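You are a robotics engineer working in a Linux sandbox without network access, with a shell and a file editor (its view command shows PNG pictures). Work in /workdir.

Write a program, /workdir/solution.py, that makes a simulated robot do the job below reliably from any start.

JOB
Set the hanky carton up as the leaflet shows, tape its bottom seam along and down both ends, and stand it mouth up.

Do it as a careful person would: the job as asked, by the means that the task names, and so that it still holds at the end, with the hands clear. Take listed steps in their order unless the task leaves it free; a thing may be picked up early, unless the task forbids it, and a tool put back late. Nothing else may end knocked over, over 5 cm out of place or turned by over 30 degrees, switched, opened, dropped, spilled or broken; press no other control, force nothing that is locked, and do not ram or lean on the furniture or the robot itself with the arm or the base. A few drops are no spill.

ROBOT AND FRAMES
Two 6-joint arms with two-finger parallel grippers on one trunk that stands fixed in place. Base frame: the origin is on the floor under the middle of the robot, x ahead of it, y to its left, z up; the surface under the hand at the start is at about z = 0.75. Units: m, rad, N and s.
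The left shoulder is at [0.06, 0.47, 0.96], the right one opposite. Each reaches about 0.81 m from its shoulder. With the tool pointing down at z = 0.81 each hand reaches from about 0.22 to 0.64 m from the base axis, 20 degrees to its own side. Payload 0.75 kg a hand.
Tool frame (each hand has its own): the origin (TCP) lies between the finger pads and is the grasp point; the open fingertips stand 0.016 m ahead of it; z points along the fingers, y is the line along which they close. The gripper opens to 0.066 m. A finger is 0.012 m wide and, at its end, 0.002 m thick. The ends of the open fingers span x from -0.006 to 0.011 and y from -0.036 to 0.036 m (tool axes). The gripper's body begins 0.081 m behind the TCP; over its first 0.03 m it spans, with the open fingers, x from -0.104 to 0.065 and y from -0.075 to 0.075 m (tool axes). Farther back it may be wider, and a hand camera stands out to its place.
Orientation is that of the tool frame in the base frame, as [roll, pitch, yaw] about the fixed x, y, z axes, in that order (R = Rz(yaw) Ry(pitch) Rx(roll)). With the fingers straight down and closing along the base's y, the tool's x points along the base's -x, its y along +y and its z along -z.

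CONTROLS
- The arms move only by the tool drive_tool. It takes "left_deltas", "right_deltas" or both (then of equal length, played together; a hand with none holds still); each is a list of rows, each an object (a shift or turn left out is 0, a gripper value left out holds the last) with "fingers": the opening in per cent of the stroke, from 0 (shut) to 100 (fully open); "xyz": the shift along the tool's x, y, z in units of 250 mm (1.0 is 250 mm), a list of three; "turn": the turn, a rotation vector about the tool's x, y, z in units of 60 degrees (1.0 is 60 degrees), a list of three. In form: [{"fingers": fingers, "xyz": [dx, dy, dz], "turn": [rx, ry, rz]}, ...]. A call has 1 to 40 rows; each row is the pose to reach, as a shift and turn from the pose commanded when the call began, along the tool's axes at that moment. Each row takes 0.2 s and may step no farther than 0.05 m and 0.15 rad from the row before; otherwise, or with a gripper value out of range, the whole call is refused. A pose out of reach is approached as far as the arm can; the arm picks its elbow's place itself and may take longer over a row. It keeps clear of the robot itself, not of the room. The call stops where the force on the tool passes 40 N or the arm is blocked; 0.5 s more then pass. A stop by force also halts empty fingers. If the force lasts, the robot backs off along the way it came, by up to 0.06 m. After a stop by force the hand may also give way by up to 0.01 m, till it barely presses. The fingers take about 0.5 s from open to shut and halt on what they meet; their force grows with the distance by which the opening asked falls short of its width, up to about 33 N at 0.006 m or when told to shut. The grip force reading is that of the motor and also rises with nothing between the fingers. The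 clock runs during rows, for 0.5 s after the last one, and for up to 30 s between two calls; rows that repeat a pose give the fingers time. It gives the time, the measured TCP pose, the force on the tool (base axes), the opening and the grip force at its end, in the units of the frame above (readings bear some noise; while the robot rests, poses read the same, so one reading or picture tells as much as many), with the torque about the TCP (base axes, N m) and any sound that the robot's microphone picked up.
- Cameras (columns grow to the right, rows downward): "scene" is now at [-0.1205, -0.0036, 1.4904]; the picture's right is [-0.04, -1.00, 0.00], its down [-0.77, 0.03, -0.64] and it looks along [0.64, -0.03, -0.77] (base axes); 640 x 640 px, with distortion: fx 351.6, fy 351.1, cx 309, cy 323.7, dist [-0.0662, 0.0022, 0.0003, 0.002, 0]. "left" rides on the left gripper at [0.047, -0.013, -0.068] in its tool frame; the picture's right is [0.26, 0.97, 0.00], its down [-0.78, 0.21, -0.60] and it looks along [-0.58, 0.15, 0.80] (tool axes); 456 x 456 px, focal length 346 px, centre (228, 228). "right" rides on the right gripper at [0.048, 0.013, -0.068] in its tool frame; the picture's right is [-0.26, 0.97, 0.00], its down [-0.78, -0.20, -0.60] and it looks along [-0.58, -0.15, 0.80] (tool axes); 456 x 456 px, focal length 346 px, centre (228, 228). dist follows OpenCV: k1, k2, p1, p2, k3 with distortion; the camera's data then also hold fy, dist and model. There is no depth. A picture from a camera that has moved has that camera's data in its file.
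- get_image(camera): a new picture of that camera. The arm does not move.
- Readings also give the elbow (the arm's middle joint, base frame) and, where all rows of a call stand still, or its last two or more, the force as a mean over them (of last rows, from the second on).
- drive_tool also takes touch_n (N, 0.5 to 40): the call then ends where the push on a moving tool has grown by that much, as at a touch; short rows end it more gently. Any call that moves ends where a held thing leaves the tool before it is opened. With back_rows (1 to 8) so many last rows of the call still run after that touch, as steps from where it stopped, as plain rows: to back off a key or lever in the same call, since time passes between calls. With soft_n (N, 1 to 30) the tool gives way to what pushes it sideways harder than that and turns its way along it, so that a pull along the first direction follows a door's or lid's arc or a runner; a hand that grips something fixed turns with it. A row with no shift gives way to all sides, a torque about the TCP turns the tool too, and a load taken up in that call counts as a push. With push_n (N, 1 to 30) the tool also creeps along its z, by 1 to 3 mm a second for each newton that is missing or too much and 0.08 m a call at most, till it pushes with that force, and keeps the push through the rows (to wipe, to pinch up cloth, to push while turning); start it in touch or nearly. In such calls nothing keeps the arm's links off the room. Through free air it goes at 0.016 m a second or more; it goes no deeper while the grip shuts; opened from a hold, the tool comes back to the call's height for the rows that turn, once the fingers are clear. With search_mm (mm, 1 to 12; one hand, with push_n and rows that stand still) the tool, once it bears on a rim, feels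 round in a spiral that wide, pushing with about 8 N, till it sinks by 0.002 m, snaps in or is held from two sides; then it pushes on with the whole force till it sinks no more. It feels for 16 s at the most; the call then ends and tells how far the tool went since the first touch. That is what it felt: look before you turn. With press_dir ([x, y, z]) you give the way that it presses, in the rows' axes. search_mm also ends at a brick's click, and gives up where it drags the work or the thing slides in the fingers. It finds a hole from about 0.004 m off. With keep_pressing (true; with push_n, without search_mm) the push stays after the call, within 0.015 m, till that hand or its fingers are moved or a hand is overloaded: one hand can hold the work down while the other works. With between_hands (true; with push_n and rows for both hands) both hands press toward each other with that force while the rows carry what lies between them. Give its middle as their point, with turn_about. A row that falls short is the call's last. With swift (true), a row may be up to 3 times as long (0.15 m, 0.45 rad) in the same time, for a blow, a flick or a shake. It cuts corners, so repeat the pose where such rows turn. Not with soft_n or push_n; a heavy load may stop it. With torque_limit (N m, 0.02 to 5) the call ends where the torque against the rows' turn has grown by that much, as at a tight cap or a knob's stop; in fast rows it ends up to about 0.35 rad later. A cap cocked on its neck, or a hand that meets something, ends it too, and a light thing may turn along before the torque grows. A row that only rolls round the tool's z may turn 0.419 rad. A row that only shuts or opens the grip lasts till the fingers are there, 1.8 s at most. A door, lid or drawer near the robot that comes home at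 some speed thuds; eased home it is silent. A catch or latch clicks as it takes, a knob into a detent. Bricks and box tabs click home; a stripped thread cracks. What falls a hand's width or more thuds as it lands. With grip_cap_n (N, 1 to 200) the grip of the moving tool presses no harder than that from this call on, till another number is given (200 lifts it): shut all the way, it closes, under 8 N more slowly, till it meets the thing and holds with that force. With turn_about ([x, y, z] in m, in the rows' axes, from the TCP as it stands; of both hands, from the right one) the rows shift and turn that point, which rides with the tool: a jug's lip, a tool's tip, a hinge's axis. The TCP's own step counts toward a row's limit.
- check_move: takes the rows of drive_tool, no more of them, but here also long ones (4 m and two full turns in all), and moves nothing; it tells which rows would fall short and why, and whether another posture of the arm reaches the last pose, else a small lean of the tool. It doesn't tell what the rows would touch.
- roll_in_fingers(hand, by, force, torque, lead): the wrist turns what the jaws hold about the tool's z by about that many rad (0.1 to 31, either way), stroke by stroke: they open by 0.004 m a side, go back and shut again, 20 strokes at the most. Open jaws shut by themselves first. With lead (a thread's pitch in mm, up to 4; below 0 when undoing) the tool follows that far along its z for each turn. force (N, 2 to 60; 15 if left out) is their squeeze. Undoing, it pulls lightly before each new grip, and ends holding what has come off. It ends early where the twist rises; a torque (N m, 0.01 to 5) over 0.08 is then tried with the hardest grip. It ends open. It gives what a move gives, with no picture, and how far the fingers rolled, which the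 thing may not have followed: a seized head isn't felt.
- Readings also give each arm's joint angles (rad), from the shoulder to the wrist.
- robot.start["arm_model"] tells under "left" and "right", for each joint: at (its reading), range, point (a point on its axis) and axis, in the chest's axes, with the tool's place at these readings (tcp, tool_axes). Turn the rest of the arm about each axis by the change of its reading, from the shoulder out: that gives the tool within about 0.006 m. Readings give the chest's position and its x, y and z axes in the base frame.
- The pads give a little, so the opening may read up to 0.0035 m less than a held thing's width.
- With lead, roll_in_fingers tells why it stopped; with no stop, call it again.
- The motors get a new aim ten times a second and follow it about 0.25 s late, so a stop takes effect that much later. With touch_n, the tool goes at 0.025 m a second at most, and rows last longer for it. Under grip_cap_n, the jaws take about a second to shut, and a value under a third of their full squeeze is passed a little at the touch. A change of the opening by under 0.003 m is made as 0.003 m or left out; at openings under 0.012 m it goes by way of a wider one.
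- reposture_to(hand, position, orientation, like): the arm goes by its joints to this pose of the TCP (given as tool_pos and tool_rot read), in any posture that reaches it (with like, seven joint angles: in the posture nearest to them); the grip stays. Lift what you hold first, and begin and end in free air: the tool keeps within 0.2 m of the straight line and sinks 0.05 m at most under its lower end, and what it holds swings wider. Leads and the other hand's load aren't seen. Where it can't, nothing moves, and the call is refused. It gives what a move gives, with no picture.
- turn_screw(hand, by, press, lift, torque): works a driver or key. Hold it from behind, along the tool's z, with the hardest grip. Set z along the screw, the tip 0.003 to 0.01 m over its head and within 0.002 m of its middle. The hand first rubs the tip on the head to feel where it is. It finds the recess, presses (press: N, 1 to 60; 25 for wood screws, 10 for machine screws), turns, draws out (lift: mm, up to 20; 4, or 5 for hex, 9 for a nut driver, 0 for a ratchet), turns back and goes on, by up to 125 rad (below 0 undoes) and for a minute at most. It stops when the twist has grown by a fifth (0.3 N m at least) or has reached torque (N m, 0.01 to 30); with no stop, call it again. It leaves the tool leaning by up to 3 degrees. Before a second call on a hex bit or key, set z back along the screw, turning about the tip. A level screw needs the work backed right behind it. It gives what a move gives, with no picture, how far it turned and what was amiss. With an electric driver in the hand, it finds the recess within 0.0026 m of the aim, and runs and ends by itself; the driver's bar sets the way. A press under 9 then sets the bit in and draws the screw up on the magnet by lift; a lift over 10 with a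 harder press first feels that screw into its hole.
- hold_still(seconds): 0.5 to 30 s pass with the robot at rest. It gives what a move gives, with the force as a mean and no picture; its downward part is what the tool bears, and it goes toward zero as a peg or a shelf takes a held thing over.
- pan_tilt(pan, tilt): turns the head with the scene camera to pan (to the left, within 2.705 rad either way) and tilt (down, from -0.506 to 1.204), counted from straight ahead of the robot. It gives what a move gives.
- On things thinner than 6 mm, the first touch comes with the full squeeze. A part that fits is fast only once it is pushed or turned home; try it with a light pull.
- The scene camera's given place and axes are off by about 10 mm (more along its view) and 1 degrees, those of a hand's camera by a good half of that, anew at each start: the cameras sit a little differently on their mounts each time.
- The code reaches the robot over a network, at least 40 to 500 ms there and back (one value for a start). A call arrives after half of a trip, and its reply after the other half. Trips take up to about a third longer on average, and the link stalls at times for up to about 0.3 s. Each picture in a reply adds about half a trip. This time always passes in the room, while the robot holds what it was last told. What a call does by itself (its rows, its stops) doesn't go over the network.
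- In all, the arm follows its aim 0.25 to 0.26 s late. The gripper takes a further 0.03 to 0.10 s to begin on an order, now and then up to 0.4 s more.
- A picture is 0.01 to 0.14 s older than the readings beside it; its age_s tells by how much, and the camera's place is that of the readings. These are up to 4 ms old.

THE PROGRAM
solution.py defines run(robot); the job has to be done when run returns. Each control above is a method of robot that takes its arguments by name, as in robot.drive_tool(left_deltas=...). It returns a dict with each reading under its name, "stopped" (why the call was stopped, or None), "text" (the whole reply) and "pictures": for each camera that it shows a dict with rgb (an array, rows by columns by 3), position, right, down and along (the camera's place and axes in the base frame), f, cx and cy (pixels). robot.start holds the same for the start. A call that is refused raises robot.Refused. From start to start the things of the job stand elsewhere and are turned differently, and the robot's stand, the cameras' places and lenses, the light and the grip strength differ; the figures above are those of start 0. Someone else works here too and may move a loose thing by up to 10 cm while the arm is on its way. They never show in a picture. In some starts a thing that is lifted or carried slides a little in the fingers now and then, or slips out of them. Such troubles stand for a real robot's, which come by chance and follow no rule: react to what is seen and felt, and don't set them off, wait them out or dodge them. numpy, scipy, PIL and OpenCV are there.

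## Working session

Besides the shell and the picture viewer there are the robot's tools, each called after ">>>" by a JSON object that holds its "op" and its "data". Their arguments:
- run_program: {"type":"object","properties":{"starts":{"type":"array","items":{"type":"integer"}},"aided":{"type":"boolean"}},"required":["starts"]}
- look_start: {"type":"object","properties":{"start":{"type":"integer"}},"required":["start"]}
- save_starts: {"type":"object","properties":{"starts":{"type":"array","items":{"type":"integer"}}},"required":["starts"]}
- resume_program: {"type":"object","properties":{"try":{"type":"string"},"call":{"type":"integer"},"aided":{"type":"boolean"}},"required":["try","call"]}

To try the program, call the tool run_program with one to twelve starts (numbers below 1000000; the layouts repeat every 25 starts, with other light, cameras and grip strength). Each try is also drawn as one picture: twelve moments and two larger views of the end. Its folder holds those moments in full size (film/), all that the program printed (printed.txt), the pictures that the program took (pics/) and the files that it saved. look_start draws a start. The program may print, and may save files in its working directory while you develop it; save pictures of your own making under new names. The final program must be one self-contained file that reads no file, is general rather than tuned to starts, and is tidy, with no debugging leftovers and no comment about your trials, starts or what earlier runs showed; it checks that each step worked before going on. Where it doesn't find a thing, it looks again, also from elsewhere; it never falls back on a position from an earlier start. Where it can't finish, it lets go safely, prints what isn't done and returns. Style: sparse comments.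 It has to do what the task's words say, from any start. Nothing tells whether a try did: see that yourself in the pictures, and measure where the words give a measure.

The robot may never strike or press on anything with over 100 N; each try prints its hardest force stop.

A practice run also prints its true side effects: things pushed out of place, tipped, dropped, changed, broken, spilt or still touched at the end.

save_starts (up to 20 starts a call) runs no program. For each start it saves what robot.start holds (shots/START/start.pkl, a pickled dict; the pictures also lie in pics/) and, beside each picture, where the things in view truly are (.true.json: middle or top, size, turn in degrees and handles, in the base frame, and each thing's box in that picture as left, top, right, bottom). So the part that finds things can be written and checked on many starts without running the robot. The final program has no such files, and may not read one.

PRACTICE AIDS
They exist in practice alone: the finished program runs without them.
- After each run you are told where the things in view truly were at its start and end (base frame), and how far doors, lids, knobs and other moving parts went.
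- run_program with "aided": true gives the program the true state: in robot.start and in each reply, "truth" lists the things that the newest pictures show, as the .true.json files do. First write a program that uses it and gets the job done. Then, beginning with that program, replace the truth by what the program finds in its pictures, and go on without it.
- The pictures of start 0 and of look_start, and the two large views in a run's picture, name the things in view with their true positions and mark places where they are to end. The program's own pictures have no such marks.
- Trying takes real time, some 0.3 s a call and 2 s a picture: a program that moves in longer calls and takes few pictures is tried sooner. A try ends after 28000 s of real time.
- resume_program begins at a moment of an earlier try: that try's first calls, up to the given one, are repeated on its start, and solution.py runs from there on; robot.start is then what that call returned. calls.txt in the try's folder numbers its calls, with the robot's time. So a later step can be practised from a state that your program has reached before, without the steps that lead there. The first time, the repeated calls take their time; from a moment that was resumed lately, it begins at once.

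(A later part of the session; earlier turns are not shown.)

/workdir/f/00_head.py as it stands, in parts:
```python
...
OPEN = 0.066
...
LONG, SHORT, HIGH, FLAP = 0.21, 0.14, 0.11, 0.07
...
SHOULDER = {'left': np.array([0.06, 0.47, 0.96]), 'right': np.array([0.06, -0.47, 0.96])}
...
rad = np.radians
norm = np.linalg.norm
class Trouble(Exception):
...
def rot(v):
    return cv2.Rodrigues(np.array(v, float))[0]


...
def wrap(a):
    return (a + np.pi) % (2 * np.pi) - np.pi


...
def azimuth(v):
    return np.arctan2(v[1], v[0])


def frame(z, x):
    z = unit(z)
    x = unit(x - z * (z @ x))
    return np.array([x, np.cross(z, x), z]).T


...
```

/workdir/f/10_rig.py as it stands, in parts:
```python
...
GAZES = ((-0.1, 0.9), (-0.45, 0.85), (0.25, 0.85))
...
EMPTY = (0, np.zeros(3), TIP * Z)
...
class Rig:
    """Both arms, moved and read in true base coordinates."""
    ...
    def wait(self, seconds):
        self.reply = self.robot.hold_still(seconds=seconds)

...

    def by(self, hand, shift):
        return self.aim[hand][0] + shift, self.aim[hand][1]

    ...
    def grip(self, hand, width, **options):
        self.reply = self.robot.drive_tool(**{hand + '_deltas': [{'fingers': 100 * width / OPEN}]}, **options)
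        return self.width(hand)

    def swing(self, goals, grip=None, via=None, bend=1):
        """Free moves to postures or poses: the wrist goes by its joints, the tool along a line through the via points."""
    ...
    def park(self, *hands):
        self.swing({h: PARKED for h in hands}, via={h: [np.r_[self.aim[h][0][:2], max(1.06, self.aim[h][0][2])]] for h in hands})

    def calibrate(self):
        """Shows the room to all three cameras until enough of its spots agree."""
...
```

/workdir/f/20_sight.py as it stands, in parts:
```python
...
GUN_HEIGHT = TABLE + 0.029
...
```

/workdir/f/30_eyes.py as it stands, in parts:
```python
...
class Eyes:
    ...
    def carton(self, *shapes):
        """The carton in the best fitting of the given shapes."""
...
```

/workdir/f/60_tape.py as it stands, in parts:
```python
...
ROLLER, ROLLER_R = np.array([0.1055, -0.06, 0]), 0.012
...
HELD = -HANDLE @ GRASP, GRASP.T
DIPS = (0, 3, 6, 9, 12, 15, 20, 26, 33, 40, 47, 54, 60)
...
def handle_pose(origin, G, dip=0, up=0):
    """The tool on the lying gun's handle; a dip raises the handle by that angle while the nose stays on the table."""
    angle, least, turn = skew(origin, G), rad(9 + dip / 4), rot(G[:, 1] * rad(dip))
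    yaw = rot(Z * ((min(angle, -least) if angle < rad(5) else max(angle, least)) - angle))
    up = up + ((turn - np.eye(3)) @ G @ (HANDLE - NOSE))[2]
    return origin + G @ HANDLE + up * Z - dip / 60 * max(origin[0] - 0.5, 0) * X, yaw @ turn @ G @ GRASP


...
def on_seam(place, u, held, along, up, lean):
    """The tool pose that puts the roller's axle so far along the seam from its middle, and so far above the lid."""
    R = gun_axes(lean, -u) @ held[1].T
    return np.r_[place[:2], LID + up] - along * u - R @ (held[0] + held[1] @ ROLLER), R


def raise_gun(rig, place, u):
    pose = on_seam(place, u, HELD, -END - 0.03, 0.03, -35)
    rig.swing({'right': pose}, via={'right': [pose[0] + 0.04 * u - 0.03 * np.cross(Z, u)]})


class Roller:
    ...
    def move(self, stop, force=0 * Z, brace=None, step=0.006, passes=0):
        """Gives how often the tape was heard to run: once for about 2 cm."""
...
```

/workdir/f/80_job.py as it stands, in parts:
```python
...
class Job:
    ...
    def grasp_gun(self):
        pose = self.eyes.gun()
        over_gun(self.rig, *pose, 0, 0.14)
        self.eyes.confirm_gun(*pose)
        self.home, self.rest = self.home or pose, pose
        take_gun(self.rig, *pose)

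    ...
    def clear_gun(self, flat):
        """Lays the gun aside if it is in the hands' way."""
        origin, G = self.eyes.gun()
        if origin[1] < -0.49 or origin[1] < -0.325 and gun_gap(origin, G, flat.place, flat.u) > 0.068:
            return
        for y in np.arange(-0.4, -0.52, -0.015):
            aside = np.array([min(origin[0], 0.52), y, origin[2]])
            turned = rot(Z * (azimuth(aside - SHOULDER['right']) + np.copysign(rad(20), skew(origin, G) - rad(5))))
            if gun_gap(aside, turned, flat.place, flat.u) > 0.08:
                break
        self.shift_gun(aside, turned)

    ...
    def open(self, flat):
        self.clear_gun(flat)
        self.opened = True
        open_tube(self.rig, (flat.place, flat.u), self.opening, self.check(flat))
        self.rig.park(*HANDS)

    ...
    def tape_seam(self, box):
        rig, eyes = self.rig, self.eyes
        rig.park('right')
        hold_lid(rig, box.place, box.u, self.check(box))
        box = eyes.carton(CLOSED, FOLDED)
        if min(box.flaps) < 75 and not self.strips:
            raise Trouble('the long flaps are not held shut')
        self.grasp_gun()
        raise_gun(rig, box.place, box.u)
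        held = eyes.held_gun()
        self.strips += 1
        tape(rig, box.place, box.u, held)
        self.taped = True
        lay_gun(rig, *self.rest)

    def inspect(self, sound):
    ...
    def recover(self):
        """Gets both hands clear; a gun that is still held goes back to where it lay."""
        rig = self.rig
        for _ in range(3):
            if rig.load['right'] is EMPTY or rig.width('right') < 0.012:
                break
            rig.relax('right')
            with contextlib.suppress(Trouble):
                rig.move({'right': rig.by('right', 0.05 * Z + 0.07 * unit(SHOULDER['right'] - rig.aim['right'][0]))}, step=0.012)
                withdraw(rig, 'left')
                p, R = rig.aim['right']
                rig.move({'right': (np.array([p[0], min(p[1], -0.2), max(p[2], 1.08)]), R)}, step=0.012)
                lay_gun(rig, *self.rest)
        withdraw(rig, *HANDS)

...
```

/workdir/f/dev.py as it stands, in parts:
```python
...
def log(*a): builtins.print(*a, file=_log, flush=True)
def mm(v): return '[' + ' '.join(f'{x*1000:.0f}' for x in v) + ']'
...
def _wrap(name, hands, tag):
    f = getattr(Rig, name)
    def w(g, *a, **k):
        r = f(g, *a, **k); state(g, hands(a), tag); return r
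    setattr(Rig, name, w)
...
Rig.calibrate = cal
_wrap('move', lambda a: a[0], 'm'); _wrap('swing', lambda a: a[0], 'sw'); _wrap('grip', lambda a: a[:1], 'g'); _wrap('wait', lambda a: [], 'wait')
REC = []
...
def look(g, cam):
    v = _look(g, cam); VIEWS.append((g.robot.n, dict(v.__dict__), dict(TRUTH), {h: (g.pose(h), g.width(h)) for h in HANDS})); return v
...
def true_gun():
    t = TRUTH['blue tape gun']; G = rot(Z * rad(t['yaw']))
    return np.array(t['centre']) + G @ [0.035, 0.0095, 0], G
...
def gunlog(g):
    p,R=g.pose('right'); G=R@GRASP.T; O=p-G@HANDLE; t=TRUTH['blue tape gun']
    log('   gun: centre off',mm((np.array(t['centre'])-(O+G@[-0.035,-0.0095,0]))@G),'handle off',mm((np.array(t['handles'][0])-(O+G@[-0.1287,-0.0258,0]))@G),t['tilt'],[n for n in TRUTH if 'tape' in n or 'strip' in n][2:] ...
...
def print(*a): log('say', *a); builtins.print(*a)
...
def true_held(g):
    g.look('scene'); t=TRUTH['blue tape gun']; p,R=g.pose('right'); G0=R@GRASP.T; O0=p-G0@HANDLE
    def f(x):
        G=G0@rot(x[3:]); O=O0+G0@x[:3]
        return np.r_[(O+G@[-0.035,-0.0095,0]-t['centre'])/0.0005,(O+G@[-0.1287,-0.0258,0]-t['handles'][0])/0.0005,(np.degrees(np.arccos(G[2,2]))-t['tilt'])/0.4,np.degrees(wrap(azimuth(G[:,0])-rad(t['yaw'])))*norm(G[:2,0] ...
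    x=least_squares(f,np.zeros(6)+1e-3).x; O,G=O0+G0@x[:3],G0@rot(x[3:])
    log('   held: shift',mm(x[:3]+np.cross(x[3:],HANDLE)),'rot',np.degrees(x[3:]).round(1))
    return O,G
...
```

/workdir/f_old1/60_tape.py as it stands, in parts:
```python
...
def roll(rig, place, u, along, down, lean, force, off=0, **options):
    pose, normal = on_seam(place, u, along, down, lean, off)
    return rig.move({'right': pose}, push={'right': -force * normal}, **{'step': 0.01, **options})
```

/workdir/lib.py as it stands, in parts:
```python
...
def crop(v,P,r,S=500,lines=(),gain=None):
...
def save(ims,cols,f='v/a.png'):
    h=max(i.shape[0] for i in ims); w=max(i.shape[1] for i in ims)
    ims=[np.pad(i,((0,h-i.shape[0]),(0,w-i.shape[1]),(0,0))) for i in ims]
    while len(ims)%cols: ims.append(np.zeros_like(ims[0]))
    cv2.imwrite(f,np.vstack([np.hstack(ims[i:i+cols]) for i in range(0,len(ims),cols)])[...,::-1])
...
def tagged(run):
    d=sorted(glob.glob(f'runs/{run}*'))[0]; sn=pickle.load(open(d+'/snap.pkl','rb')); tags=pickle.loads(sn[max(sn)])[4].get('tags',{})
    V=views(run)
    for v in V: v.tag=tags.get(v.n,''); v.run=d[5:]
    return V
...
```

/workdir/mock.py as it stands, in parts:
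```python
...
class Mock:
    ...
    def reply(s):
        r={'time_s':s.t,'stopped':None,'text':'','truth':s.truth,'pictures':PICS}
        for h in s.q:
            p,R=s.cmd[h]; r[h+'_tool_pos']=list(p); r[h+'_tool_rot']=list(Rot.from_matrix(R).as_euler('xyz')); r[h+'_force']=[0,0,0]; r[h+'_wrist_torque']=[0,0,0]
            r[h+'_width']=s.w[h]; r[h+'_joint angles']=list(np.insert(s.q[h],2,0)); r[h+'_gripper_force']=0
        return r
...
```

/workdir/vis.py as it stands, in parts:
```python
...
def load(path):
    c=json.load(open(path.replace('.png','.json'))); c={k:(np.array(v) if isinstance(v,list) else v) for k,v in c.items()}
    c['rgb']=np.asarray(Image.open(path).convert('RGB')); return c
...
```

```bash
cd /workdir && ./LL 077_start111 36 50 200; echo; ./LL 077_start111 228 272 200; echo; ./LL 077_start119 240 250 200; ls runs/077_start111* ; ls runs/077_start111*/film
```

```text
36 see gun [450 -296] -13 d[1 -6] (7s)
39 see gun [450 -296] -13 d[1 -5] (6s)
40 sw r[369 -302 915] e[1 2 2] F[0 1 2] w66 W=2  [451 15 751] -79/0
43 see gun [451 -297] -14 d[2 -7] (6s)
-- take_gun
44 m r[369 -301 816] e[1 2 3] F[-0 1 1] W=2  [451 15 751] -79/0
45 m r[368 -302 774] e[-0 1 1] F[-0 0 1] W=2  [451 15 751] -79/0
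46 g r[369 -302 773] e[1 2 0] F[1 2 0] w22 W=2  [451 15 751] -79/0
  !! 47 drive_tool stopped in row 8 (right hand): the held thing left the tool; the commanded pose is now the measured one
say Looking again, since stopped in row 8 (right hand): the held thing left the tool; the commanded pose is now the measured one.
-- withdraw
48 m l[441 358 1128] e[-1 1 -0] F[2 -0 2] W=2  [451 15 755] -79/2
49 m l[429 372 1203] e[-2 2 -2] F[-4 1 -4] W=2  [451 15 755] -79/2
50 sw l[431 357 1130] e[-2 3 2] F[3 -1 3] w66 r[433 -354 1126] e[-0 -0 -2] F[-4 -1 -3] w30 W=2  [451 15 755] -79/2

228 see bottom up [397 -93] -41 W88 [90 90 90 90] q0.52/227 d[2 -5] -0 W=89 bB=90 fB=90 lB=91 rB=91  (11s)
231 see gun [455 -399] -10 d[-1 -5] (7s)
232 sw r[375 -411 912] e[1 0 -1] F[0 0 1] w12 W=89 bB=90 fB=90 lB=91 rB=91 [348 -143 875] -40/90
235 see gun [456 -400] -11 d[-0 -6] (7s)
-- take_gun
236 m r[376 -410 814] e[2 1 1] F[1 1 1] W=89 bB=90 fB=90 lB=91 rB=91 [348 -143 875] -40/90
237 m r[374 -409 774] e[0 2 1] F[0 0 1] W=89 bB=90 fB=90 lB=91 rB=91 [348 -143 875] -40/90
238 g r[375 -410 773] e[1 1 0] F[2 2 6] w22 W=89 bB=90 fB=90 lB=91 rB=91 [348 -143 875] -40/90
  !! 239 drive_tool stopped in row 10 (right hand): the held thing left the tool; the commanded pose is now the measured one
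say Looking again, since stopped in row 10 (right hand): the held thing left the tool; the commanded pose is now the measured one.
-- withdraw
240 m l[362 -69 984] e[1 -5 35] F[1 -2 -1] W=89 bB=53 fB=53 lB=91 rB=91 [348 -143 875] -40/90
241 m l[332 -39 1050] e[-1 0 38] F[2 -5 -1] W=89 bB=53 fB=53 lB=91 rB=91 [348 -143 875] -40/90
242 sw l[430 364 1138] e[-4 10 10] F[-3 -0 -2] w66 r[433 -355 1127] e[-1 -2 -2] F[-4 -1 -3] w30 W=89 bB=53 fB=53 lB=91 rB=91 [348 -143 875] -40/90
245 see bottom up [397 -93] -41 W88 [51 90 54 93] q0.60/453 d[3 -5] 0 W=89 bB=53 fB=53 lB=91 rB=91  (16s)
say step tape_seam
246 sw r[433 -354 1128] e[-0 -0 0] F[-1 -0 -1] w30 W=89 bB=53 fB=53 lB=91 rB=91 [348 -143 875] -40/90
-- hold_lid
248 sw l[361 -63 1016] e[-0 -1 -2] F[-1 -1 1] w66 W=89 bB=53 fB=53 lB=91 rB=91 [348 -143 875] -40/90
251 see bottom up [396 -93] -40 W88 [51 90 54 90] q0.54/291 d[2 -5] 0 W=89 bB=53 fB=53 lB=91 rB=91  (7s)
253 m l[360 -61 1005] e[-1 1 -9] F[-1 3 -2] W=89 bB=53 fB=53 lB=91 rB=91 [348 -143 875] -40/90
254 m l[362 -64 948] e[0 -2 -1] F[0 -2 18] W=89 bB=90 fB=90 lB=91 rB=91 [348 -143 875] -40/90
257 see bottom up [397 -93] -41 W88 [90 90 90 90] q0.53/236 d[1 -4] -1 W=89 bB=90 fB=90 lB=91 rB=91  (11s)
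260 see gun [436 -413] -8 d[-1 -5] (7s)
261 sw r[355 -428 913] e[0 -1 -0] F[-0 1 1] w30 W=89 bB=90 fB=90 lB=91 rB=91 [348 -143 875] -40/90
264 see gun [436 -413] -9 d[-1 -6] (7s)
-- take_gun
265 m r[357 -427 815] e[2 -0 2] F[1 1 0] W=89 bB=90 fB=90 lB=91 rB=91 [348 -143 875] -40/90
266 m r[356 -427 773] e[1 0 0] F[-1 -1 1] W=89 bB=90 fB=90 lB=91 rB=91 [348 -143 875] -40/90
267 g r[356 -427 773] e[1 0 0] F[1 -1 1] w22 W=89 bB=90 fB=90 lB=91 rB=91 [348 -143 875] -40/90
268 m r[354 -428 1023] e[-1 -1 2] F[1 0 -6] p0.0 w21.9 T0.10  W=89 [348 -143 875] -40/90
  !! 269 drive_tool stopped in row 5 (right hand): the held thing left the tool; the commanded pose is now the measured one
say Looking again, since stopped in row 5 (right hand): the held thing left the tool; the commanded pose is now the measured one.
-- withdraw
270 m l[364 -70 970] e[3 -5 20] F[1 -2 1] W=87 bB=66 fB=55 lB=91 rB=91 bT=2 [353 -138 875] -37/90
271 m l[333 -42 1038] e[0 -2 25] F[2 -5 -0] W=87 bB=53 fB=53 lB=91 rB=91 [353 -138 875] -37/90
272 sw l[430 359 1132] e[-3 5 4] F[-3 -0 -2] w66 r[433 -355 1131] e[-1 -1 3] F[4 1 3] w30 W=87 bB=53 fB=53 lB=91 rB=91 [353 -138 875] -37/90

240 m r[249 64 1032] e[-0 0 -0] F[-3 7 -5] p4.0 w21.7 T0.55 snap W=89 [344 -141 875] -43/90
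241 m r[226 85 1040] e[-1 -0 4] F[-0 -4 -4] p0.0 w21.7 T0.30  W=89 [344 -141 875] -43/90
242 m r[211 98 1098] e[-1 -1 2] F[1 -3 -6] p0.0 w21.7 T0.26  W=89 [344 -141 875] -43/90
243 m l[416 -42 947] e[1 0 -3] F[1 1 5] W=89 [344 -141 875] -43/90
244 m l[417 -1 998] e[2 1 -2] F[5 -4 -0] W=89 [344 -141 875] -43/90
245 sw l[430 356 1128] e[-3 2 -1] F[2 -0 -3] w0 W=89 [344 -141 875] -43/90
246 m r[211 -102 1160] e[-1 -1 4] F[0 4 -3] p0.0 w21.7 T0.26  W=89 [344 -141 875] -43/90
-- lay_gun
247 sw r[432 -550 1023] e[-0 1 1] F[-5 1 -6] p0.0 w21.7 T0.20  W=89 [344 -141 875] -43/90
  !! 248 drive_tool stopped in row 5 (right hand): the held thing left the tool; the commanded pose is now the measured one
say Looking again, since stopped in row 5 (right hand): the held thing left the tool; the commanded pose is now the measured one.
-- withdraw
249 m l[430 357 1130] e[-0 -0 -1] F[2 -0 2] W=89 bB=90 fB=90 lB=91 rB=91 [344 -141 875] -43/90
250 m l[421 373 1203] e[1 0 -4] F[-4 -0 -4] W=89 bB=90 fB=90 lB=91 rB=91 [344 -141 875] -43/90
calls.txt
film
film.png
log.txt
pics
printed.txt
rec.pkl
snap.pkl
solution.py
views.pkl
00_0s.png
01_779s.png
02_872s.png
03_935s.png
04_971s.png
05_1001s.png
06_1038s.png
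07_1053s.png
08_1061s.png
09_1075s.png
10_1085s.png
11_1112s.png
```

```bash
cd /workdir && grep -h "held thing left" runs/*/log.txt | head -20; grep -l "held thing left" runs/*/log.txt | head -20; cat lib.py | head -60
```

```text
  !! 118 drive_tool heard: thud | stopped in row 8 (right hand): the held thing left the tool; the commanded pose is now the measured one
  !! 119 drive_tool stopped in row 1 (right hand): the held thing left the tool; the commanded pose is now the measured one
  !! 267 drive_tool stopped in row 4 (right hand): the held thing left the tool; the commanded pose is now the measured one
  !! 208 drive_tool stopped in row 5 (right hand): the held thing left the tool; the commanded pose is now the measured one
  !! 357 drive_tool heard: thud | stopped in row 7 (right hand): the held thing left the tool; the commanded pose is now the measured one
  !! 395 reposture_to heard: thud | stopped (right hand): the held thing left the tool; the commanded pose is now the measured one
  !! 47 drive_tool stopped in row 8 (right hand): the held thing left the tool; the commanded pose is now the measured one
say Looking again, since stopped in row 8 (right hand): the held thing left the tool; the commanded pose is now the measured one.
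  !! 239 drive_tool stopped in row 10 (right hand): the held thing left the tool; the commanded pose is now the measured one
say Looking again, since stopped in row 10 (right hand): the held thing left the tool; the commanded pose is now the measured one.
  !! 269 drive_tool stopped in row 5 (right hand): the held thing left the tool; the commanded pose is now the measured one
say Looking again, since stopped in row 5 (right hand): the held thing left the tool; the commanded pose is now the measured one.
  !! 248 drive_tool stopped in row 5 (right hand): the held thing left the tool; the commanded pose is now the measured one
say Looking again, since stopped in row 5 (right hand): the held thing left the tool; the commanded pose is now the measured one.
runs/029_start6/log.txt
runs/030_start6/log.txt
runs/076_start104/log.txt
runs/077_start110/log.txt
runs/077_start111/log.txt
runs/077_start119/log.txt
import glob,pickle,sys
exec(''.join(open(f).read() for f in sorted(glob.glob('/workdir/f/[0-8]*.py'))))
np.set_printoptions(precision=3,suppress=True,linewidth=200)
def views(run):
    d=sorted(glob.glob('runs/*'))[-1] if run=='last' else sorted(glob.glob(f'runs/{run}*'))[0]
    out=[]
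    for n,vd,T,H in pickle.load(open(d+'/views.pkl','rb')):
        v=View.__new__(View); v.__dict__.update(vd); v.n,v.T,v.H=n,T,H; out.append(v)
    return out
def crop(v,P,r,S=500,lines=(),gain=None):
    x,y=v.project(np.array(P)); k=S/(2*r)
    M=np.array([[k,0,S/2-k*x],[0,k,S/2-k*y]])
    im=cv2.warpAffine(v.rgb,M,(S,S),flags=cv2.INTER_CUBIC)
    g=gain or 235/np.percentile(v.rgb,99)
    im=(255*np.clip(im*g/255,0,1)**0.7).astype(np.uint8)
    for L in lines:
        uv=v.project(np.array(L))*k+M[:,2]
        cv2.polylines(im,[np.round(uv*16).astype(np.int32)],False,(255,0,0),1,cv2.LINE_AA,4)
    cv2.putText(im,str(v.n),(3,14),0,0.5,(255,255,0),1)
    return im
def save(ims,cols,f='v/a.png'):
    h=max(i.shape[0] for i in ims); w=max(i.shape[1] for i in ims)
    ims=[np.pad(i,((0,h-i.shape[0]),(0,w-i.shape[1]),(0,0))) for i in ims]
    while len(ims)%cols: ims.append(np.zeros_like(ims[0]))
    cv2.imwrite(f,np.vstack([np.hstack(ims[i:i+cols]) for i in range(0,len(ims),cols)])[...,::-1])
import json
def shot(n):
    st=pickle.load(open(f'shots/{n}/start.pkl','rb')); tr=json.load(open(glob.glob(f'shots/{n}/pics/*scene*.true.json')[0]))
    v=View(st['pictures']['scene'],'scene'); v.n=n; v.T={t['name']:t for t in (tr if isinstance(tr,list) else tr['things'])}; return v
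def top(v,z=0.75,x=(0.15,0.85),y=(-0.6,0.5),px=0.003):
    xs,ys=np.arange(x[1],x[0],-px),np.arange(y[1],y[0],-px); P=np.stack(np.broadcast_arrays(xs[:,None],ys[None],z),-1)
    im=cv2.remap(v.rgb,v.project(P).astype(np.float32),None,cv2.INTER_LINEAR)
    return (255*np.clip(im*(235/np.percentile(v.rgb,99))/255,0,1)**0.7).astype(np.uint8)
def upright(v,P,r,S):
    d=v.project(np.array(P)+0.01*Z)-v.project(np.array(P)); im=crop(v,P,r*1.45,int(S*1.45)); n=im.shape[0]
    M=cv2.getRotationMatrix2D((n/2,n/2),np.degrees(np.arctan2(d[0],-d[1])),1); M[:,2]-=(n-S)/2
    im=cv2.warpAffine(im,M,(S,S)); cv2.putText(im,str(v.n),(3,14),0,0.5,(255,255,0),1); return im
def truth(n):
    T={}
    for f in glob.glob(f'/workdir/shots/{n}/pics/*.true.json'):
        tr=json.load(open(f)); T.update({t['name']:t for t in (tr if isinstance(tr,list) else tr['things'])})
    return T
def flat_truth(T):
    if 'hanky carton' in T:
        t=T['hanky carton']; u=heading(rad(t['yaw'])); return np.array(t['centre'])+0.07*u,t['yaw']
    t=T['hanky carton back wall']; u=np.cross(-unit(t['axis']),Z); return np.array(t['centre'])-0.07*u,np.degrees(azimuth(u))
def tagged(run):
    d=sorted(glob.glob(f'runs/{run}*'))[0]; sn=pickle.load(open(d+'/snap.pkl','rb')); tags=pickle.loads(sn[max(sn)])[4].get('tags',{})
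    V=views(run)
    for v in V: v.tag=tags.get(v.n,''); v.run=d[5:]
    return V
def true_carton(T):
    t=T['hanky carton back wall']; v=-unit(t['axis']); u=unit(np.subtract(t['pivot'],t['centre'])); u=unit(u-v*(u@v)); n=np.cross(u,v)
    W=rad(180-t['now']); return np.array(t['centre'])-0.0715*(np.cos(W)*u+np.sin(W)*n),u,v,np.degrees(W)
def joints_of(v):
    return {h:posture(h,v.H[h][0],1) for h in HANDS}
def draw(v,P,r,S,strokes,mask=None):
    w=View.__new__(View); w.__dict__.update(v.__dict__)
    if mask is not None: w.rgb=v.rgb.copy(); w.rgb[mask>0]=w.rgb[mask>0]*[0.6,0.6,0.6]+[0,0,60]
    return crop(w,P,r,S,[s for s in strokes])
```

```bash
cd /workdir && ./LL 076_start104 258 272 200; cat > t5.py <<'E'
from lib import *
for d in sorted(glob.glob('runs/07[67]*')):
    R=pickle.load(open(d+'/rec.pkl','rb'))
    f=[r['right_gripper_force'] for n,r,s,h in R if 0.019<r['right_width']<0.026]
    w=[r['right_width'] for n,r,s,h in R if 0.019<r['right_width']<0.026]
    print(d[5:],len(f),np.median(f) if f else None,np.median(w) if f else None)
E
python3 t5.py; sed -n 44,52p runs/077_start111/calls.txt | cut -c1-200
```

```text
258 see gun [481 -408] -11 d[2 -4] (5s)
-- take_gun
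259 m r[400 -415 813] e[0 3 0] F[-1 0 1] W=89 bB=90 fB=90 lB=90 rB=90 [483 11 806] -108/90
261 m r[399 -418 772] e[-1 0 -1] F[-1 -0 1] W=89 bB=90 fB=90 lB=90 rB=90 [483 11 806] -108/90
262 g r[399 -418 772] e[-1 0 -1] F[-2 -0 1] w22 W=89 bB=90 fB=90 lB=90 rB=90 [483 11 806] -108/90
263 m r[399 -417 805] e[0 2 2] F[2 0 -5] p0.0 w21.8 T0.26  W=89 [483 11 806] -108/90
-- lay_gun
265 m r[404 -298 809] e[5 5 6] F[1 1 4] p0.0 w21.6 T0.26  W=89 [483 11 806] -108/90
  !! 266 drive_tool stopped in row 4 (right hand): the force on the tool passed its limit at 40 N (the readings are from after the stop); the commanded pose is now the measured one
say Looking again, since stopped in row 4 (right hand): the force on the tool passed its limit at 40 N (the readings are from after the stop); the commanded pose is now the measured one.
  !! 267 drive_tool stopped in row 4 (right hand): the held thing left the tool; the commanded pose is now the measured one
-- withdraw
268 m l[434 353 1130] e[-0 -0 -0] F[-0 0 -0] W=89 [483 11 806] -108/90
269 m l[424 370 1208] e[-1 -0 2] F[-3 1 -4] W=89 [483 11 806] -108/90
270 sw l[432 354 1132] e[-1 0 4] F[3 1 2] w66 W=89 [483 11 806] -108/90
271 m r[420 -291 858] e[2 2 4] F[0 1 -1] p0.0 w0.0 T0.08  W=89 [483 11 806] -108/90
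272 sw r[403 -417 922] e[4 2 9] F[-2 -0 -1] p0.0 w0.0 T0.08  W=89 [483 11 806] -108/90
-- lay_gun
076_start100 59 27.9 0.022
076_start101 51 31.9 0.022
076_start103 52 31.1 0.0218
076_start104 54 32.95 0.0218
076_start105 56 32.9 0.0219
076_start107 13 29.2 0.0216
076_start108 50 33.05 0.0217
076_start109 55 32.9 0.0217
077_start103 51 31.0 0.0218
077_start107 15 29.0 0.0216
077_start110 52 29.95 0.0217
077_start111 5 22.0 0.0219
077_start112 55 29.9 0.0219
077_start113 47 29.0 0.0218
077_start114 8 32.95 0.0217
077_start116 58 33.05 0.0218
077_start119 45 33.0 0.0217
44 106.9 s drive_tool
45 108.2 s drive_tool
46 109.4 s drive_tool
47 111.6 s drive_tool
48 113.0 s drive_tool
49 114.9 s drive_tool
50 120.7 s drive_tool
51 120.9 s get_image
52 121.2 s get_image
```

View /workdir/runs/077_start111/film.png

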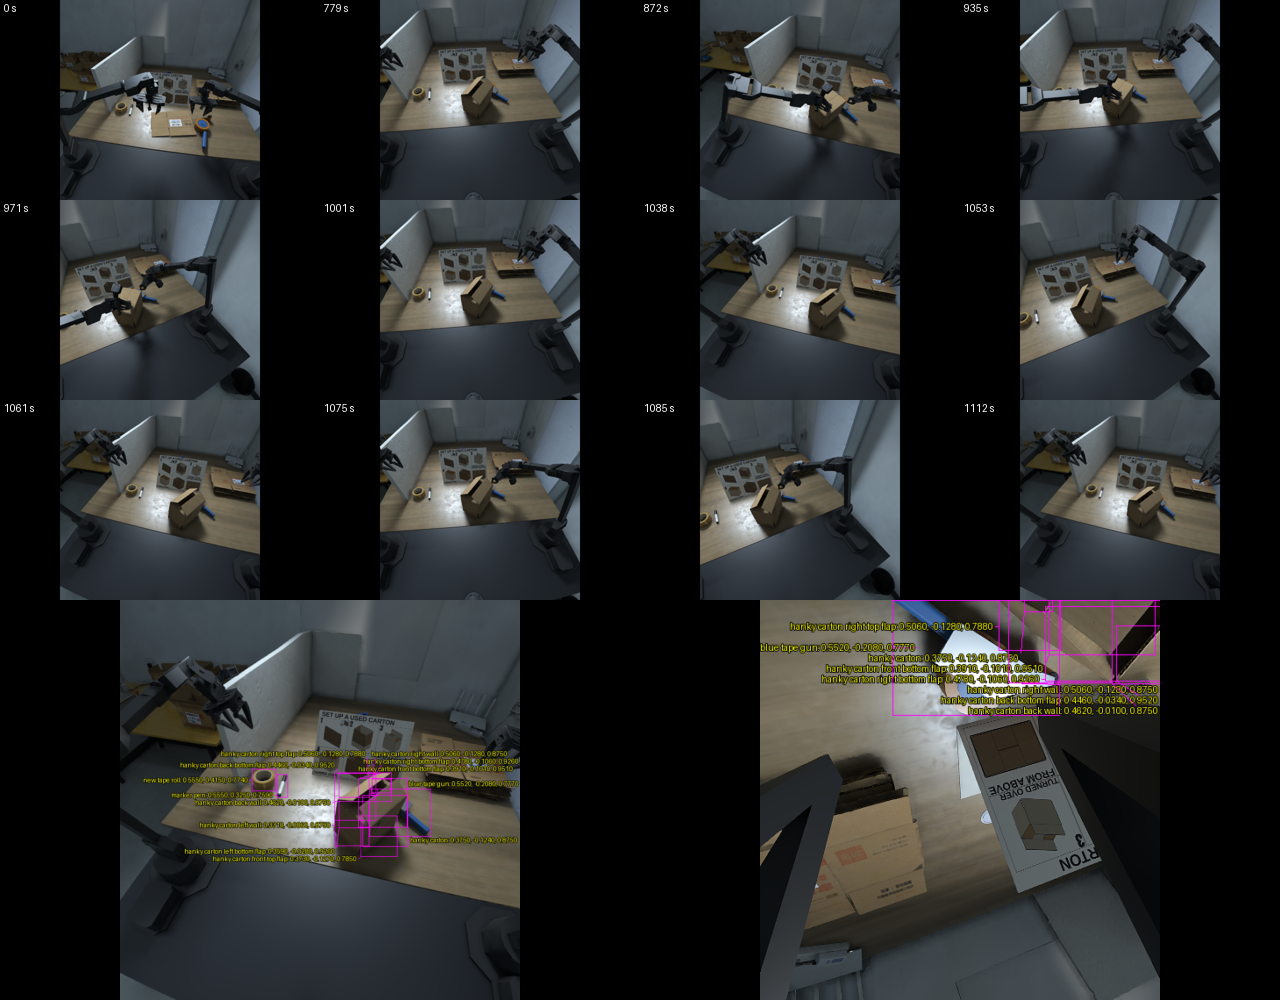

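```bash
cd /workdir && cat m/r.py; cat build.py | head -40; cat > m/x.py <<'E'
def main(robot):
    rig=Rig(robot); rig.head=GAZES[0]
    origin,G=np.array([0.450,-0.296,GUN_HEIGHT]),rot(Z*rad(-13))
    rig.load['right'] = (3.0, HELD[0], HELD[0] + HELD[1] @ ROLLER)
    log('grip',rig.reply['right_gripper_force'])
    for dip in DIPS[::2]:
        rig.move({'right':handle_pose(origin,G,dip)},step=0.025); true_held(rig); log('grip',rig.reply['right_gripper_force'],dip)
    rig.move({'right':handle_pose(origin,G,60,0.09)},step=0.025); true_held(rig)
    for k in range(3): rig.wait(3); true_held(rig)
E
python3 build.py m/x.py 077_start111 46
```

```text
def main(robot):
    j=resumed(robot); j.opened=j.creased=j.taped=True; j.strips=1; j.home=j.rest=(np.array([0.504,-0.342,GUN_HEIGHT]),rot(Z*rad(8)))
    j.work(); print('done')
import sys,glob,pickle,py_compile
# build.py main.py [try call]
src=''.join(open(f).read() for f in sorted(glob.glob('f/[0-8]*.py')))
res=None
if len(sys.argv)>2:
    res=(int(sys.argv[3]),pickle.load(open(glob.glob(f'runs/{sys.argv[2]}*')[0]+'/snap.pkl','rb'))[int(sys.argv[3])])
open('solution.py','w').write(src+f'\nRESUME={res!r}\n'+open('f/dev.py').read()+'\n'+open(sys.argv[1]).read()); py_compile.compile('solution.py',doraise=True)
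```

>>> {"op": "resume_program", "data": {"try": "077_start111", "call": 46, "aided": true}}

```text
start 111: the program ran to its end; ended at 114 s after 7 calls; force stops 0; side effects: none; picture: runs/078_start111/film.png
truly, at the start (base frame, m): hanky carton middle [0.451, 0.015, 0.751], turned -79.0 degrees; hanky carton back bottom flap middle [0.388, -0.139, 0.76], turned to 0.0 degrees (shut 90.0, open 0.0); blue tape gun middle [0.413, -0.292, 0.779], turned -13.0 degrees; hanky carton back wall middle [0.477, -0.123, 0.76], turned to 178.0 degrees (shut 90.0, open 0.0); hanky carton front bottom flap middle [0.363, -0.002, 0.751], turned to 0.0 degrees (shut 90.0, open 0.0); hanky carton back top flap middle [0.566, -0.106, 0.76], turned to 0.0 degrees (shut 90.0, open 0.0); hanky carton left bottom flap middle [0.359, 0.034, 0.757], turned to 0.0 degrees (shut 90.0, open 0.0); hanky carton left wall middle [0.445, 0.049, 0.757], turned to 2.0 degrees (shut 90.0, open 0.0); hanky carton front top flap middle [0.54, 0.031, 0.751], turned to 0.0 degrees (shut 90.0, open 0.0); hanky carton left top flap middle [0.531, 0.065, 0.757], turned to 0.0 degrees (shut 90.0, open 0.0)
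truly, at the end (base frame, m): hanky carton middle [0.451, 0.017, 0.751], turned -79.0 degrees; blue tape gun middle [0.405, -0.297, 0.779], turned -12.0 degrees; hanky carton right bottom flap middle [0.398, -0.171, 0.754], turned to -0.0 degrees (shut 90.0, open 0.0); hanky carton back bottom flap middle [0.388, -0.137, 0.76], turned to 0.0 degrees (shut 90.0, open 0.0); hanky carton back wall middle [0.477, -0.12, 0.76], turned to 178.0 degrees (shut 90.0, open 0.0); hanky carton back top flap middle [0.566, -0.103, 0.76], turned to 0.0 degrees (shut 90.0, open 0.0); hanky carton front bottom flap middle [0.362, 0.0, 0.751], turned to 0.0 degrees (shut 90.0, open 0.0); hanky carton left bottom flap middle [0.359, 0.035, 0.757], turned to 0.0 degrees (shut 90.0, open 0.0); hanky carton left wall middle [0.444, 0.052, 0.757], turned to 2.0 degrees (shut 90.0, open 0.0); hanky carton front top flap middle [0.54, 0.034, 0.751], turned to 0.0 degrees (shut 90.0, open 0.0); new tape roll middle [0.555, 0.415, 0.774], turned -90.0 degrees; marker pen middle [0.555, 0.325, 0.759], turned 7.0 degrees; hanky carton left top flap middle [0.53, 0.068, 0.757], turned to 0.0 degrees (shut 90.0, open 0.0); flat cup carton first short base flap middle [0.764, -0.421, 0.786], turned to 0.1 degrees (shut 90.0, open 0.0); flat tea carton first short base flap middle [0.768, -0.423, 0.774], turned to 0.1 degrees (shut 90.0, open 0.0); flat cup carton second long base flap middle [0.764, -0.456, 0.783], turned to 0.0 degrees (shut 90.0, open 0.0)
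truly, parts that move: hanky carton back bottom flap turns from 90 (shut) to 0 (open) degrees: 0 at the start, 0 to 0 on the way, 0 at the end; hanky carton back wall turns from 90 (shut) to 0 (open) degrees: 178 at the start, 178 to 178 on the way, 178 at the end; hanky carton front bottom flap turns from 90 (shut) to 0 (open) degrees: 0 at the start, 0 to 0 on the way, 0 at the end; hanky carton back top flap turns from 90 (shut) to 0 (open) degrees: 0 at the start, 0 to 0 on the way, 0 at the end; hanky carton left bottom flap turns from 90 (shut) to 0 (open) degrees: 0 at the start, 0 to 0 on the way, 0 at the end; hanky carton left wall turns from 90 (shut) to 0 (open) degrees: 2 at the start, 2 to 2 on the way, 2 at the end; hanky carton front top flap turns from 90 (shut) to 0 (open) degrees: 0 at the start, 0 to 0 on the way, 0 at the end; hanky carton left top flap turns from 90 (shut) to 0 (open) degrees: 0 at the start, 0 to 0 on the way, 0 at the end
```

```bash
cd /workdir && cut -c1-170 runs/078*/log.txt | head -50
```

```text
grip 21.7
47 110s m r[371 -300 778] e[3 3 5] F[-1 0 -5] p0.0 w22.0 T0.23  W=2  [451 15 751] -79/0
   held: shift [-1 4 -1] rot [0.8 1.6 1.2]
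grip 21.7 0
49 112s m r[372 -301 798] e[4 2 5] F[1 0 -4] p0.0 w21.9 T0.20  W=2  [451 15 751] -79/0
   held: shift [-1 4 1] rot [-0.4  2.8  0.9]
grip 22.2 6
51 113s m r[371 -301 818] e[3 3 5] F[-1 -1 -2] p0.0 w28.4 T0.06  W=2  [451 17 751] -79/0
   held: shift [-3 -7 -47] rot [ -1.  -11.1   1. ]
grip 0.0 12
  !! 53 drive_tool stopped in row 1 (right hand): the held thing left the tool; the commanded pose is now the measured one
ENDED Trouble('stopped in row 1 (right hand): the held thing left the tool; the commanded pose is now the measured one')
```

```bash
cd /workdir && cat > t6.py <<'E'
from lib import *
ims=[]
for run,ns in (('077_start119',(251,290,294)),('077_start111',(274,300,312))):
    V=[v for v in tagged(run) if v.name=='scene']
    for n in ns:
        v=min(V,key=lambda v:abs(v.n-n)); t=v.T['blue tape gun']; print(v.n,t['centre'],t['yaw'],t['tilt'],t['handles'])
        ims.append(crop(v,t['centre'],80,420))
save(ims,3)
E
python3 t6.py
```

```text
252 [0.304, -0.404, 0.777] 44.0 172 [[0.225, -0.456, 0.764]]
290 [0.304, -0.404, 0.777] 44.0 172 [[0.225, -0.456, 0.764]]
294 [0.304, -0.404, 0.777] 44.0 172 [[0.225, -0.456, 0.764]]
274 [0.503, -0.242, 0.777] 46.0 176 [[0.425, -0.297, 0.771]]
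299 [0.503, -0.242, 0.777] 46.0 176 [[0.425, -0.297, 0.771]]
312 [0.503, -0.242, 0.777] 46.0 176 [[0.425, -0.297, 0.771]]
```

View /workdir/v/a.png

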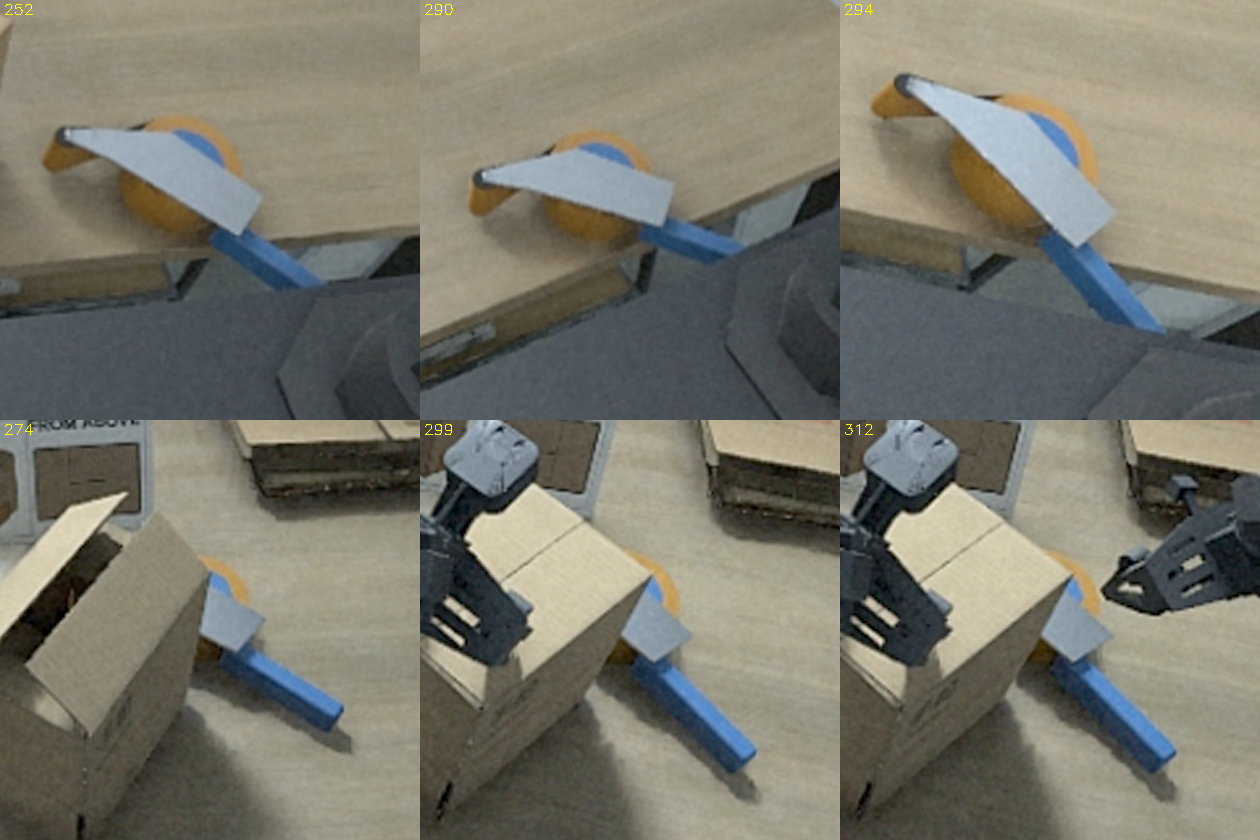

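```bash
cd /workdir && ls; sed -n '/^ROLLER, ROLLER_R/,/^def lean_on/p' runs/076_start100/solution.py; sed -n '/    def grasp_gun/,/    def turn(self/p' runs/076_start100/solution.py; sed -n '/^def raise_gun/,/^class Roller/p' runs/076_start100/solution.py;  grep -h "touch" runs/*/log.txt | head -3
```

```text
L
LL
R
S
TL
__pycache__
ba.pkl
ba.py
build.py
chk.py
chk2.py
chk3.py
chk4.py
design.py
dry.py
ds.py
eg.py
eh.py
ev.py
f
f_old1
f_old2
fitk.py
fitm.py
fk2.py
gp.py
ko.py
ko2.py
lib.py
lst.py
m
mk.sh
mock.py
mont.py
ov.py
pics
pt.py
qs.py
runs
shots
show.py
solution.py
src
start0
t.py
t1.py
t2.py
t3.py
t4.py
t5.py
t6.py
tl.py
tp.py
v
vis.py
ROLLER, ROLLER_R = np.array([0.1055, -0.06, 0]), 0.012
HANDLE = np.array([-0.078, -0.026, -0.006])
END = LONG / 2 + 0.003 + ROLLER_R


def in_gun(tilt):
    return frame([np.sin(rad(tilt)), 0, -np.cos(rad(tilt))], X)


HELD = (-HANDLE @ in_gun(30), in_gun(30).T)


def gun_axes(lean, travel):
    """The gun upright on its roller, its handle leaning ahead by so many degrees."""
    return frame(np.cross(Z, travel), -travel * np.sin(rad(lean)) - Z * np.cos(rad(lean)))


def skew(origin, G):
    """The lying gun's angle to the arm; at zero the wrist would come to the end of its roll."""
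    return wrap(azimuth(G[:, 0]) - azimuth(origin + G @ HANDLE - SHOULDER['right']))


def handle_pose(origin, G, tilt):
    angle = skew(origin, G)
    return origin + G @ HANDLE, rot(Z * np.copysign(max(rad(9) - abs(angle), 0), angle)) @ G @ in_gun(tilt)


def gun_gap(origin, G, centre, u):
    """The room between the lying gun and the flat carton."""
    points = (origin - centre + np.array([[0, 0, 0], [-0.19, -0.026, 0], ROLLER]) @ G.T) @ np.c_[u, np.cross(Z, u)]
    return min(norm(np.maximum(np.abs(points) - [(LONG + SHORT) / 2, HIGH / 2 + FLAP], 0), axis=1) - [0.053, 0.015, 0.015])


def over_gun(rig, origin, G, tilt):
    p, R = handle_pose(origin, G, tilt)
    high = (p + 0.14 * Z, R)
    rig.swing({'right': high}, via={'right': [np.r_[high[0][:2], max(1.0, rig.aim['right'][0][2])]]})


def take_gun(rig, origin, G):
    p, R = handle_pose(origin, G, 27)
    rig.move({'right': (p + 0.04 * Z, R)}, OPEN, step=0.025)
    rig.move({'right': (p, R)}, step=0.02, passes=1)
    if not 0.017 < rig.grip('right', 0) < 0.028:
        raise Trouble("the tape gun's handle was missed")
    rig.load['right'] = (3.0, HELD[0], HELD[0] + HELD[1] @ ROLLER)


def lay_gun(rig, origin, G):
    p, R = handle_pose(origin, G, 30)
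    rig.move({'right': (p + 0.03 * Z, R)}, step=0.02, passes=1)
    rig.move({'right': (p + 0.002 * Z, R)}, step=0.008)
    rig.load['right'] = EMPTY
    rig.grip('right', OPEN)
    rig.move({'right': (p + 0.14 * Z, R)}, step=0.02)


def lean_on(rig, pose, force):
    def grasp_gun(self):
        pose = self.eyes.gun()
        over_gun(self.rig, *pose, 27)
        self.eyes.confirm_gun(*pose)
        take_gun(self.rig, *pose)
        self.home, self.rest = self.home or pose, pose

    def put_gun_down(self):
        over_gun(self.rig, *self.rest, 30)
        lay_gun(self.rig, *self.rest)
        self.rig.park('right')

    def shift_gun(self, origin, G):
        self.grasp_gun()
        if skew(*self.rest) * skew(origin, G) < 0:
            self.rig.move({'right': self.rig.by('right', 0.12 * Z)}, step=0.02)
            over_gun(self.rig, origin, G, 30)
        else:
            self.rig.move({'right': self.rig.by('right', 0.03 * Z)}, step=0.015)
        lay_gun(self.rig, origin, G)
        self.rig.park('right')

    def clear_gun(self, flat):
        """Lays the gun aside if it is in the hands' way."""
        origin, G = self.eyes.gun()
        if origin[1] < -0.49 or origin[1] < -0.325 and gun_gap(origin, G, flat.place, flat.u) > 0.068:
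            return
        for y in np.arange(-0.4, -0.52, -0.015):
            aside = np.array([min(origin[0], 0.52), y, origin[2]])
            turned = rot(Z * (azimuth(aside - SHOULDER['right']) + np.copysign(rad(20), skew(origin, G))))
            if gun_gap(aside, turned, flat.place, flat.u) > 0.08:
                break
        self.shift_gun(aside, turned)

    def return_gun(self):
        for _ in range(3):
            origin, G = self.eyes.gun()
            if norm(origin - self.home[0]) < 0.025 and abs(rvec(G @ self.home[1].T)[2]) < 0.3:
                return
            self.shift_gun(*self.home)
        raise Trouble('the tape gun is not back in its place')

    def turn(self, flat):
def raise_gun(rig, place, u):
    rig.move({'right': rig.by('right', 0.14 * Z)}, step=0.02)
    pose = on_seam(place, u, HELD, -END - 0.03, 0.03, -35)
    rig.swing({'right': pose}, via={'right': [pose[0] + 0.04 * u - 0.03 * np.cross(Z, u)]})


class Roller:
```

```bash
cd /workdir && rm -rf f_old3 && cp -r f f_old3 && python3 - <<'E'
import re
s=open('f/60_tape.py').read()
a=s.index('ROLLER, ROLLER_R'); b=s.index('def lean_on')
new='''ROLLER, ROLLER_R = np.array([0.1055, -0.06, 0]), 0.012
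HANDLE = np.array([-0.078, -0.026, -0.006])
END = LONG / 2 + 0.003 + ROLLER_R
GRASP, CARRIED = (frame([np.sin(tilt), 0, -np.cos(tilt)], X) for tilt in rad([27, 30]))
HELD = -HANDLE @ CARRIED, CARRIED.T


def gun_axes(lean, travel):
    """The gun upright on its roller, its handle leaning ahead by so many degrees."""
    return frame(np.cross(Z, travel), -travel * np.sin(rad(lean)) - Z * np.cos(rad(lean)))


def skew(origin, G):
    """The lying gun's angle to the arm; at zero the wrist would come to the end of its roll."""
    return wrap(azimuth(G[:, 0]) - azimuth(origin + G @ HANDLE - SHOULDER['right']))


def handle_pose(origin, G, up, grasp=CARRIED):
    angle = skew(origin, G)
    return origin + G @ HANDLE + up * Z, rot(Z * np.copysign(max(rad(9) - abs(angle), 0), angle)) @ G @ grasp


def gun_gap(origin, G, centre, u):
    """The room between the lying gun and the flat carton."""
    points = (origin - centre + np.array([[0, 0, 0], [-0.19, -0.026, 0], ROLLER]) @ G.T) @ np.c_[u, np.cross(Z, u)]
    return min(norm(np.maximum(np.abs(points) - [(LONG + SHORT) / 2, HIGH / 2 + FLAP], 0), axis=1) - [0.053, 0.015, 0.015])


def over_gun(rig, origin, G):
    p, R = handle_pose(origin, G, 0.14)
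    rig.swing({'right': (p, R)}, via={'right': [np.r_[p[:2], np.clip(rig.aim['right'][0][2], p[2], 1.0)]]})


def take_gun(rig, origin, G):
    rig.move({'right': handle_pose(origin, G, 0.042, GRASP)}, OPEN, step=0.025, passes=1)
    if not rig.lower('right', handle_pose(origin, G, 0, GRASP)) or not 0.017 < rig.grip('right', 0) < 0.028:
        raise Trouble("the tape gun's handle was missed")
    rig.load['right'] = (3.0, HELD[0], HELD[0] + HELD[1] @ ROLLER)


def lay_gun(rig, origin, G):
    rig.move({'right': handle_pose(origin, G, 0.045)}, step=0.02, passes=1)
    rig.lower('right', handle_pose(origin, G, 0.002))
    rig.load['right'] = EMPTY
    rig.grip('right', OPEN)
    rig.move({'right': handle_pose(origin, G, 0.14)}, step=0.02)
    rig.park('right')


'''
s=s[:a]+new+s[b:]
s=s.replace('''def raise_gun(rig, place, u):
''','''def raise_gun(rig, place, u):
    rig.move({'right': rig.by('right', 0.14 * Z)}, step=0.02)
''')
open('f/60_tape.py','w').write(s)
s=open('f/10_rig.py').read()
s=s.replace('''    def by(self, hand, shift):''','''    def lower(self, hand, pose):
        """Goes down to a pose unless something is felt on the way; tells whether it got there."""
        with contextlib.suppress(Trouble):
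            self.move({hand: pose}, step=0.008, touch_n=12)
        return self.pose(hand)[0][2] < pose[0][2] + 0.008

    def by(self, hand, shift):''')
open('f/10_rig.py','w').write(s)
s=open('f/80_job.py').read()
s=s.replace("over_gun(self.rig, *pose, 0, 0.14)","over_gun(self.rig, *pose)")
s=s.replace('''        self.grasp_gun()
        self.rest = origin, G
        lay_gun(self.rig, origin, G)
''','''        rig = self.rig
        self.grasp_gun()
        if skew(*self.rest) * skew(origin, G) < 0:
            rig.move({'right': rig.by('right', 0.14 * Z)}, step=0.02)
            over_gun(rig, origin, G)
        else:
            rig.move({'right': rig.by('right', 0.045 * Z)}, step=0.015)
        self.rest = origin, G
        lay_gun(rig, origin, G)
''')
s=s.replace("skew(origin, G) - rad(5))","skew(origin, G))")
s=s.replace('''        self.taped = True
        lay_gun(rig, *self.rest)''','''        self.taped = True
        over_gun(rig, *self.rest)
        lay_gun(rig, *self.rest)''')
s=s.replace('''                lay_gun(rig, *self.rest)
        withdraw''','''                over_gun(rig, *self.rest)
                lay_gun(rig, *self.rest)
        withdraw''')
open('f/80_job.py','w').write(s)
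s=open('f/dev.py').read()
s=s.replace("R@GRASP.T","R@CARRIED.T")
s=s.replace("_wrap('move',","_wrap('lower', lambda a: a[:1], 'low'); _wrap('move',")
open('f/dev.py','w').write(s)
E
cat > m/g.py <<'E'
def main(robot):
    rig=Rig(robot); rig.calibrate(); j=Job(rig); JOB[:]=[j]
    rig.look('scene'); home=true_gun(); j.home=j.rest=home
    for k in range(4):
        try:
            rig.look('scene'); t=TRUTH['blue tape gun']; log('say cycle',k,mm(t['centre']),t['yaw'],t['tilt'])
            if t['tilt']>10: break
            pose=true_gun(); over_gun(rig,*pose); take_gun(rig,*pose); log('say grip',rig.reply['right_gripper_force'])
            rig.move({'right': rig.by('right', 0.14 * Z)}, step=0.02); true_held(rig)
            p=on_seam(*j.taping, HELD, -END - 0.03, 0.03, -35)
            rig.swing({'right': p}, via={'right': [p[0] + 0.04 * j.taping[1] - 0.03 * np.cross(Z, j.taping[1])]}); true_held(rig)
            rig.wait(8); true_held(rig)
            over_gun(rig,*home); true_held(rig); lay_gun(rig,*home)
        except Trouble as e:
            log('say trouble',e); j.recover()
    rig.look('scene'); t=TRUTH['blue tape gun']; log('say end',mm(t['centre']),t['yaw'],t['tilt'])
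E
python3 build.py m/g.py
```

```text
(no output)
```

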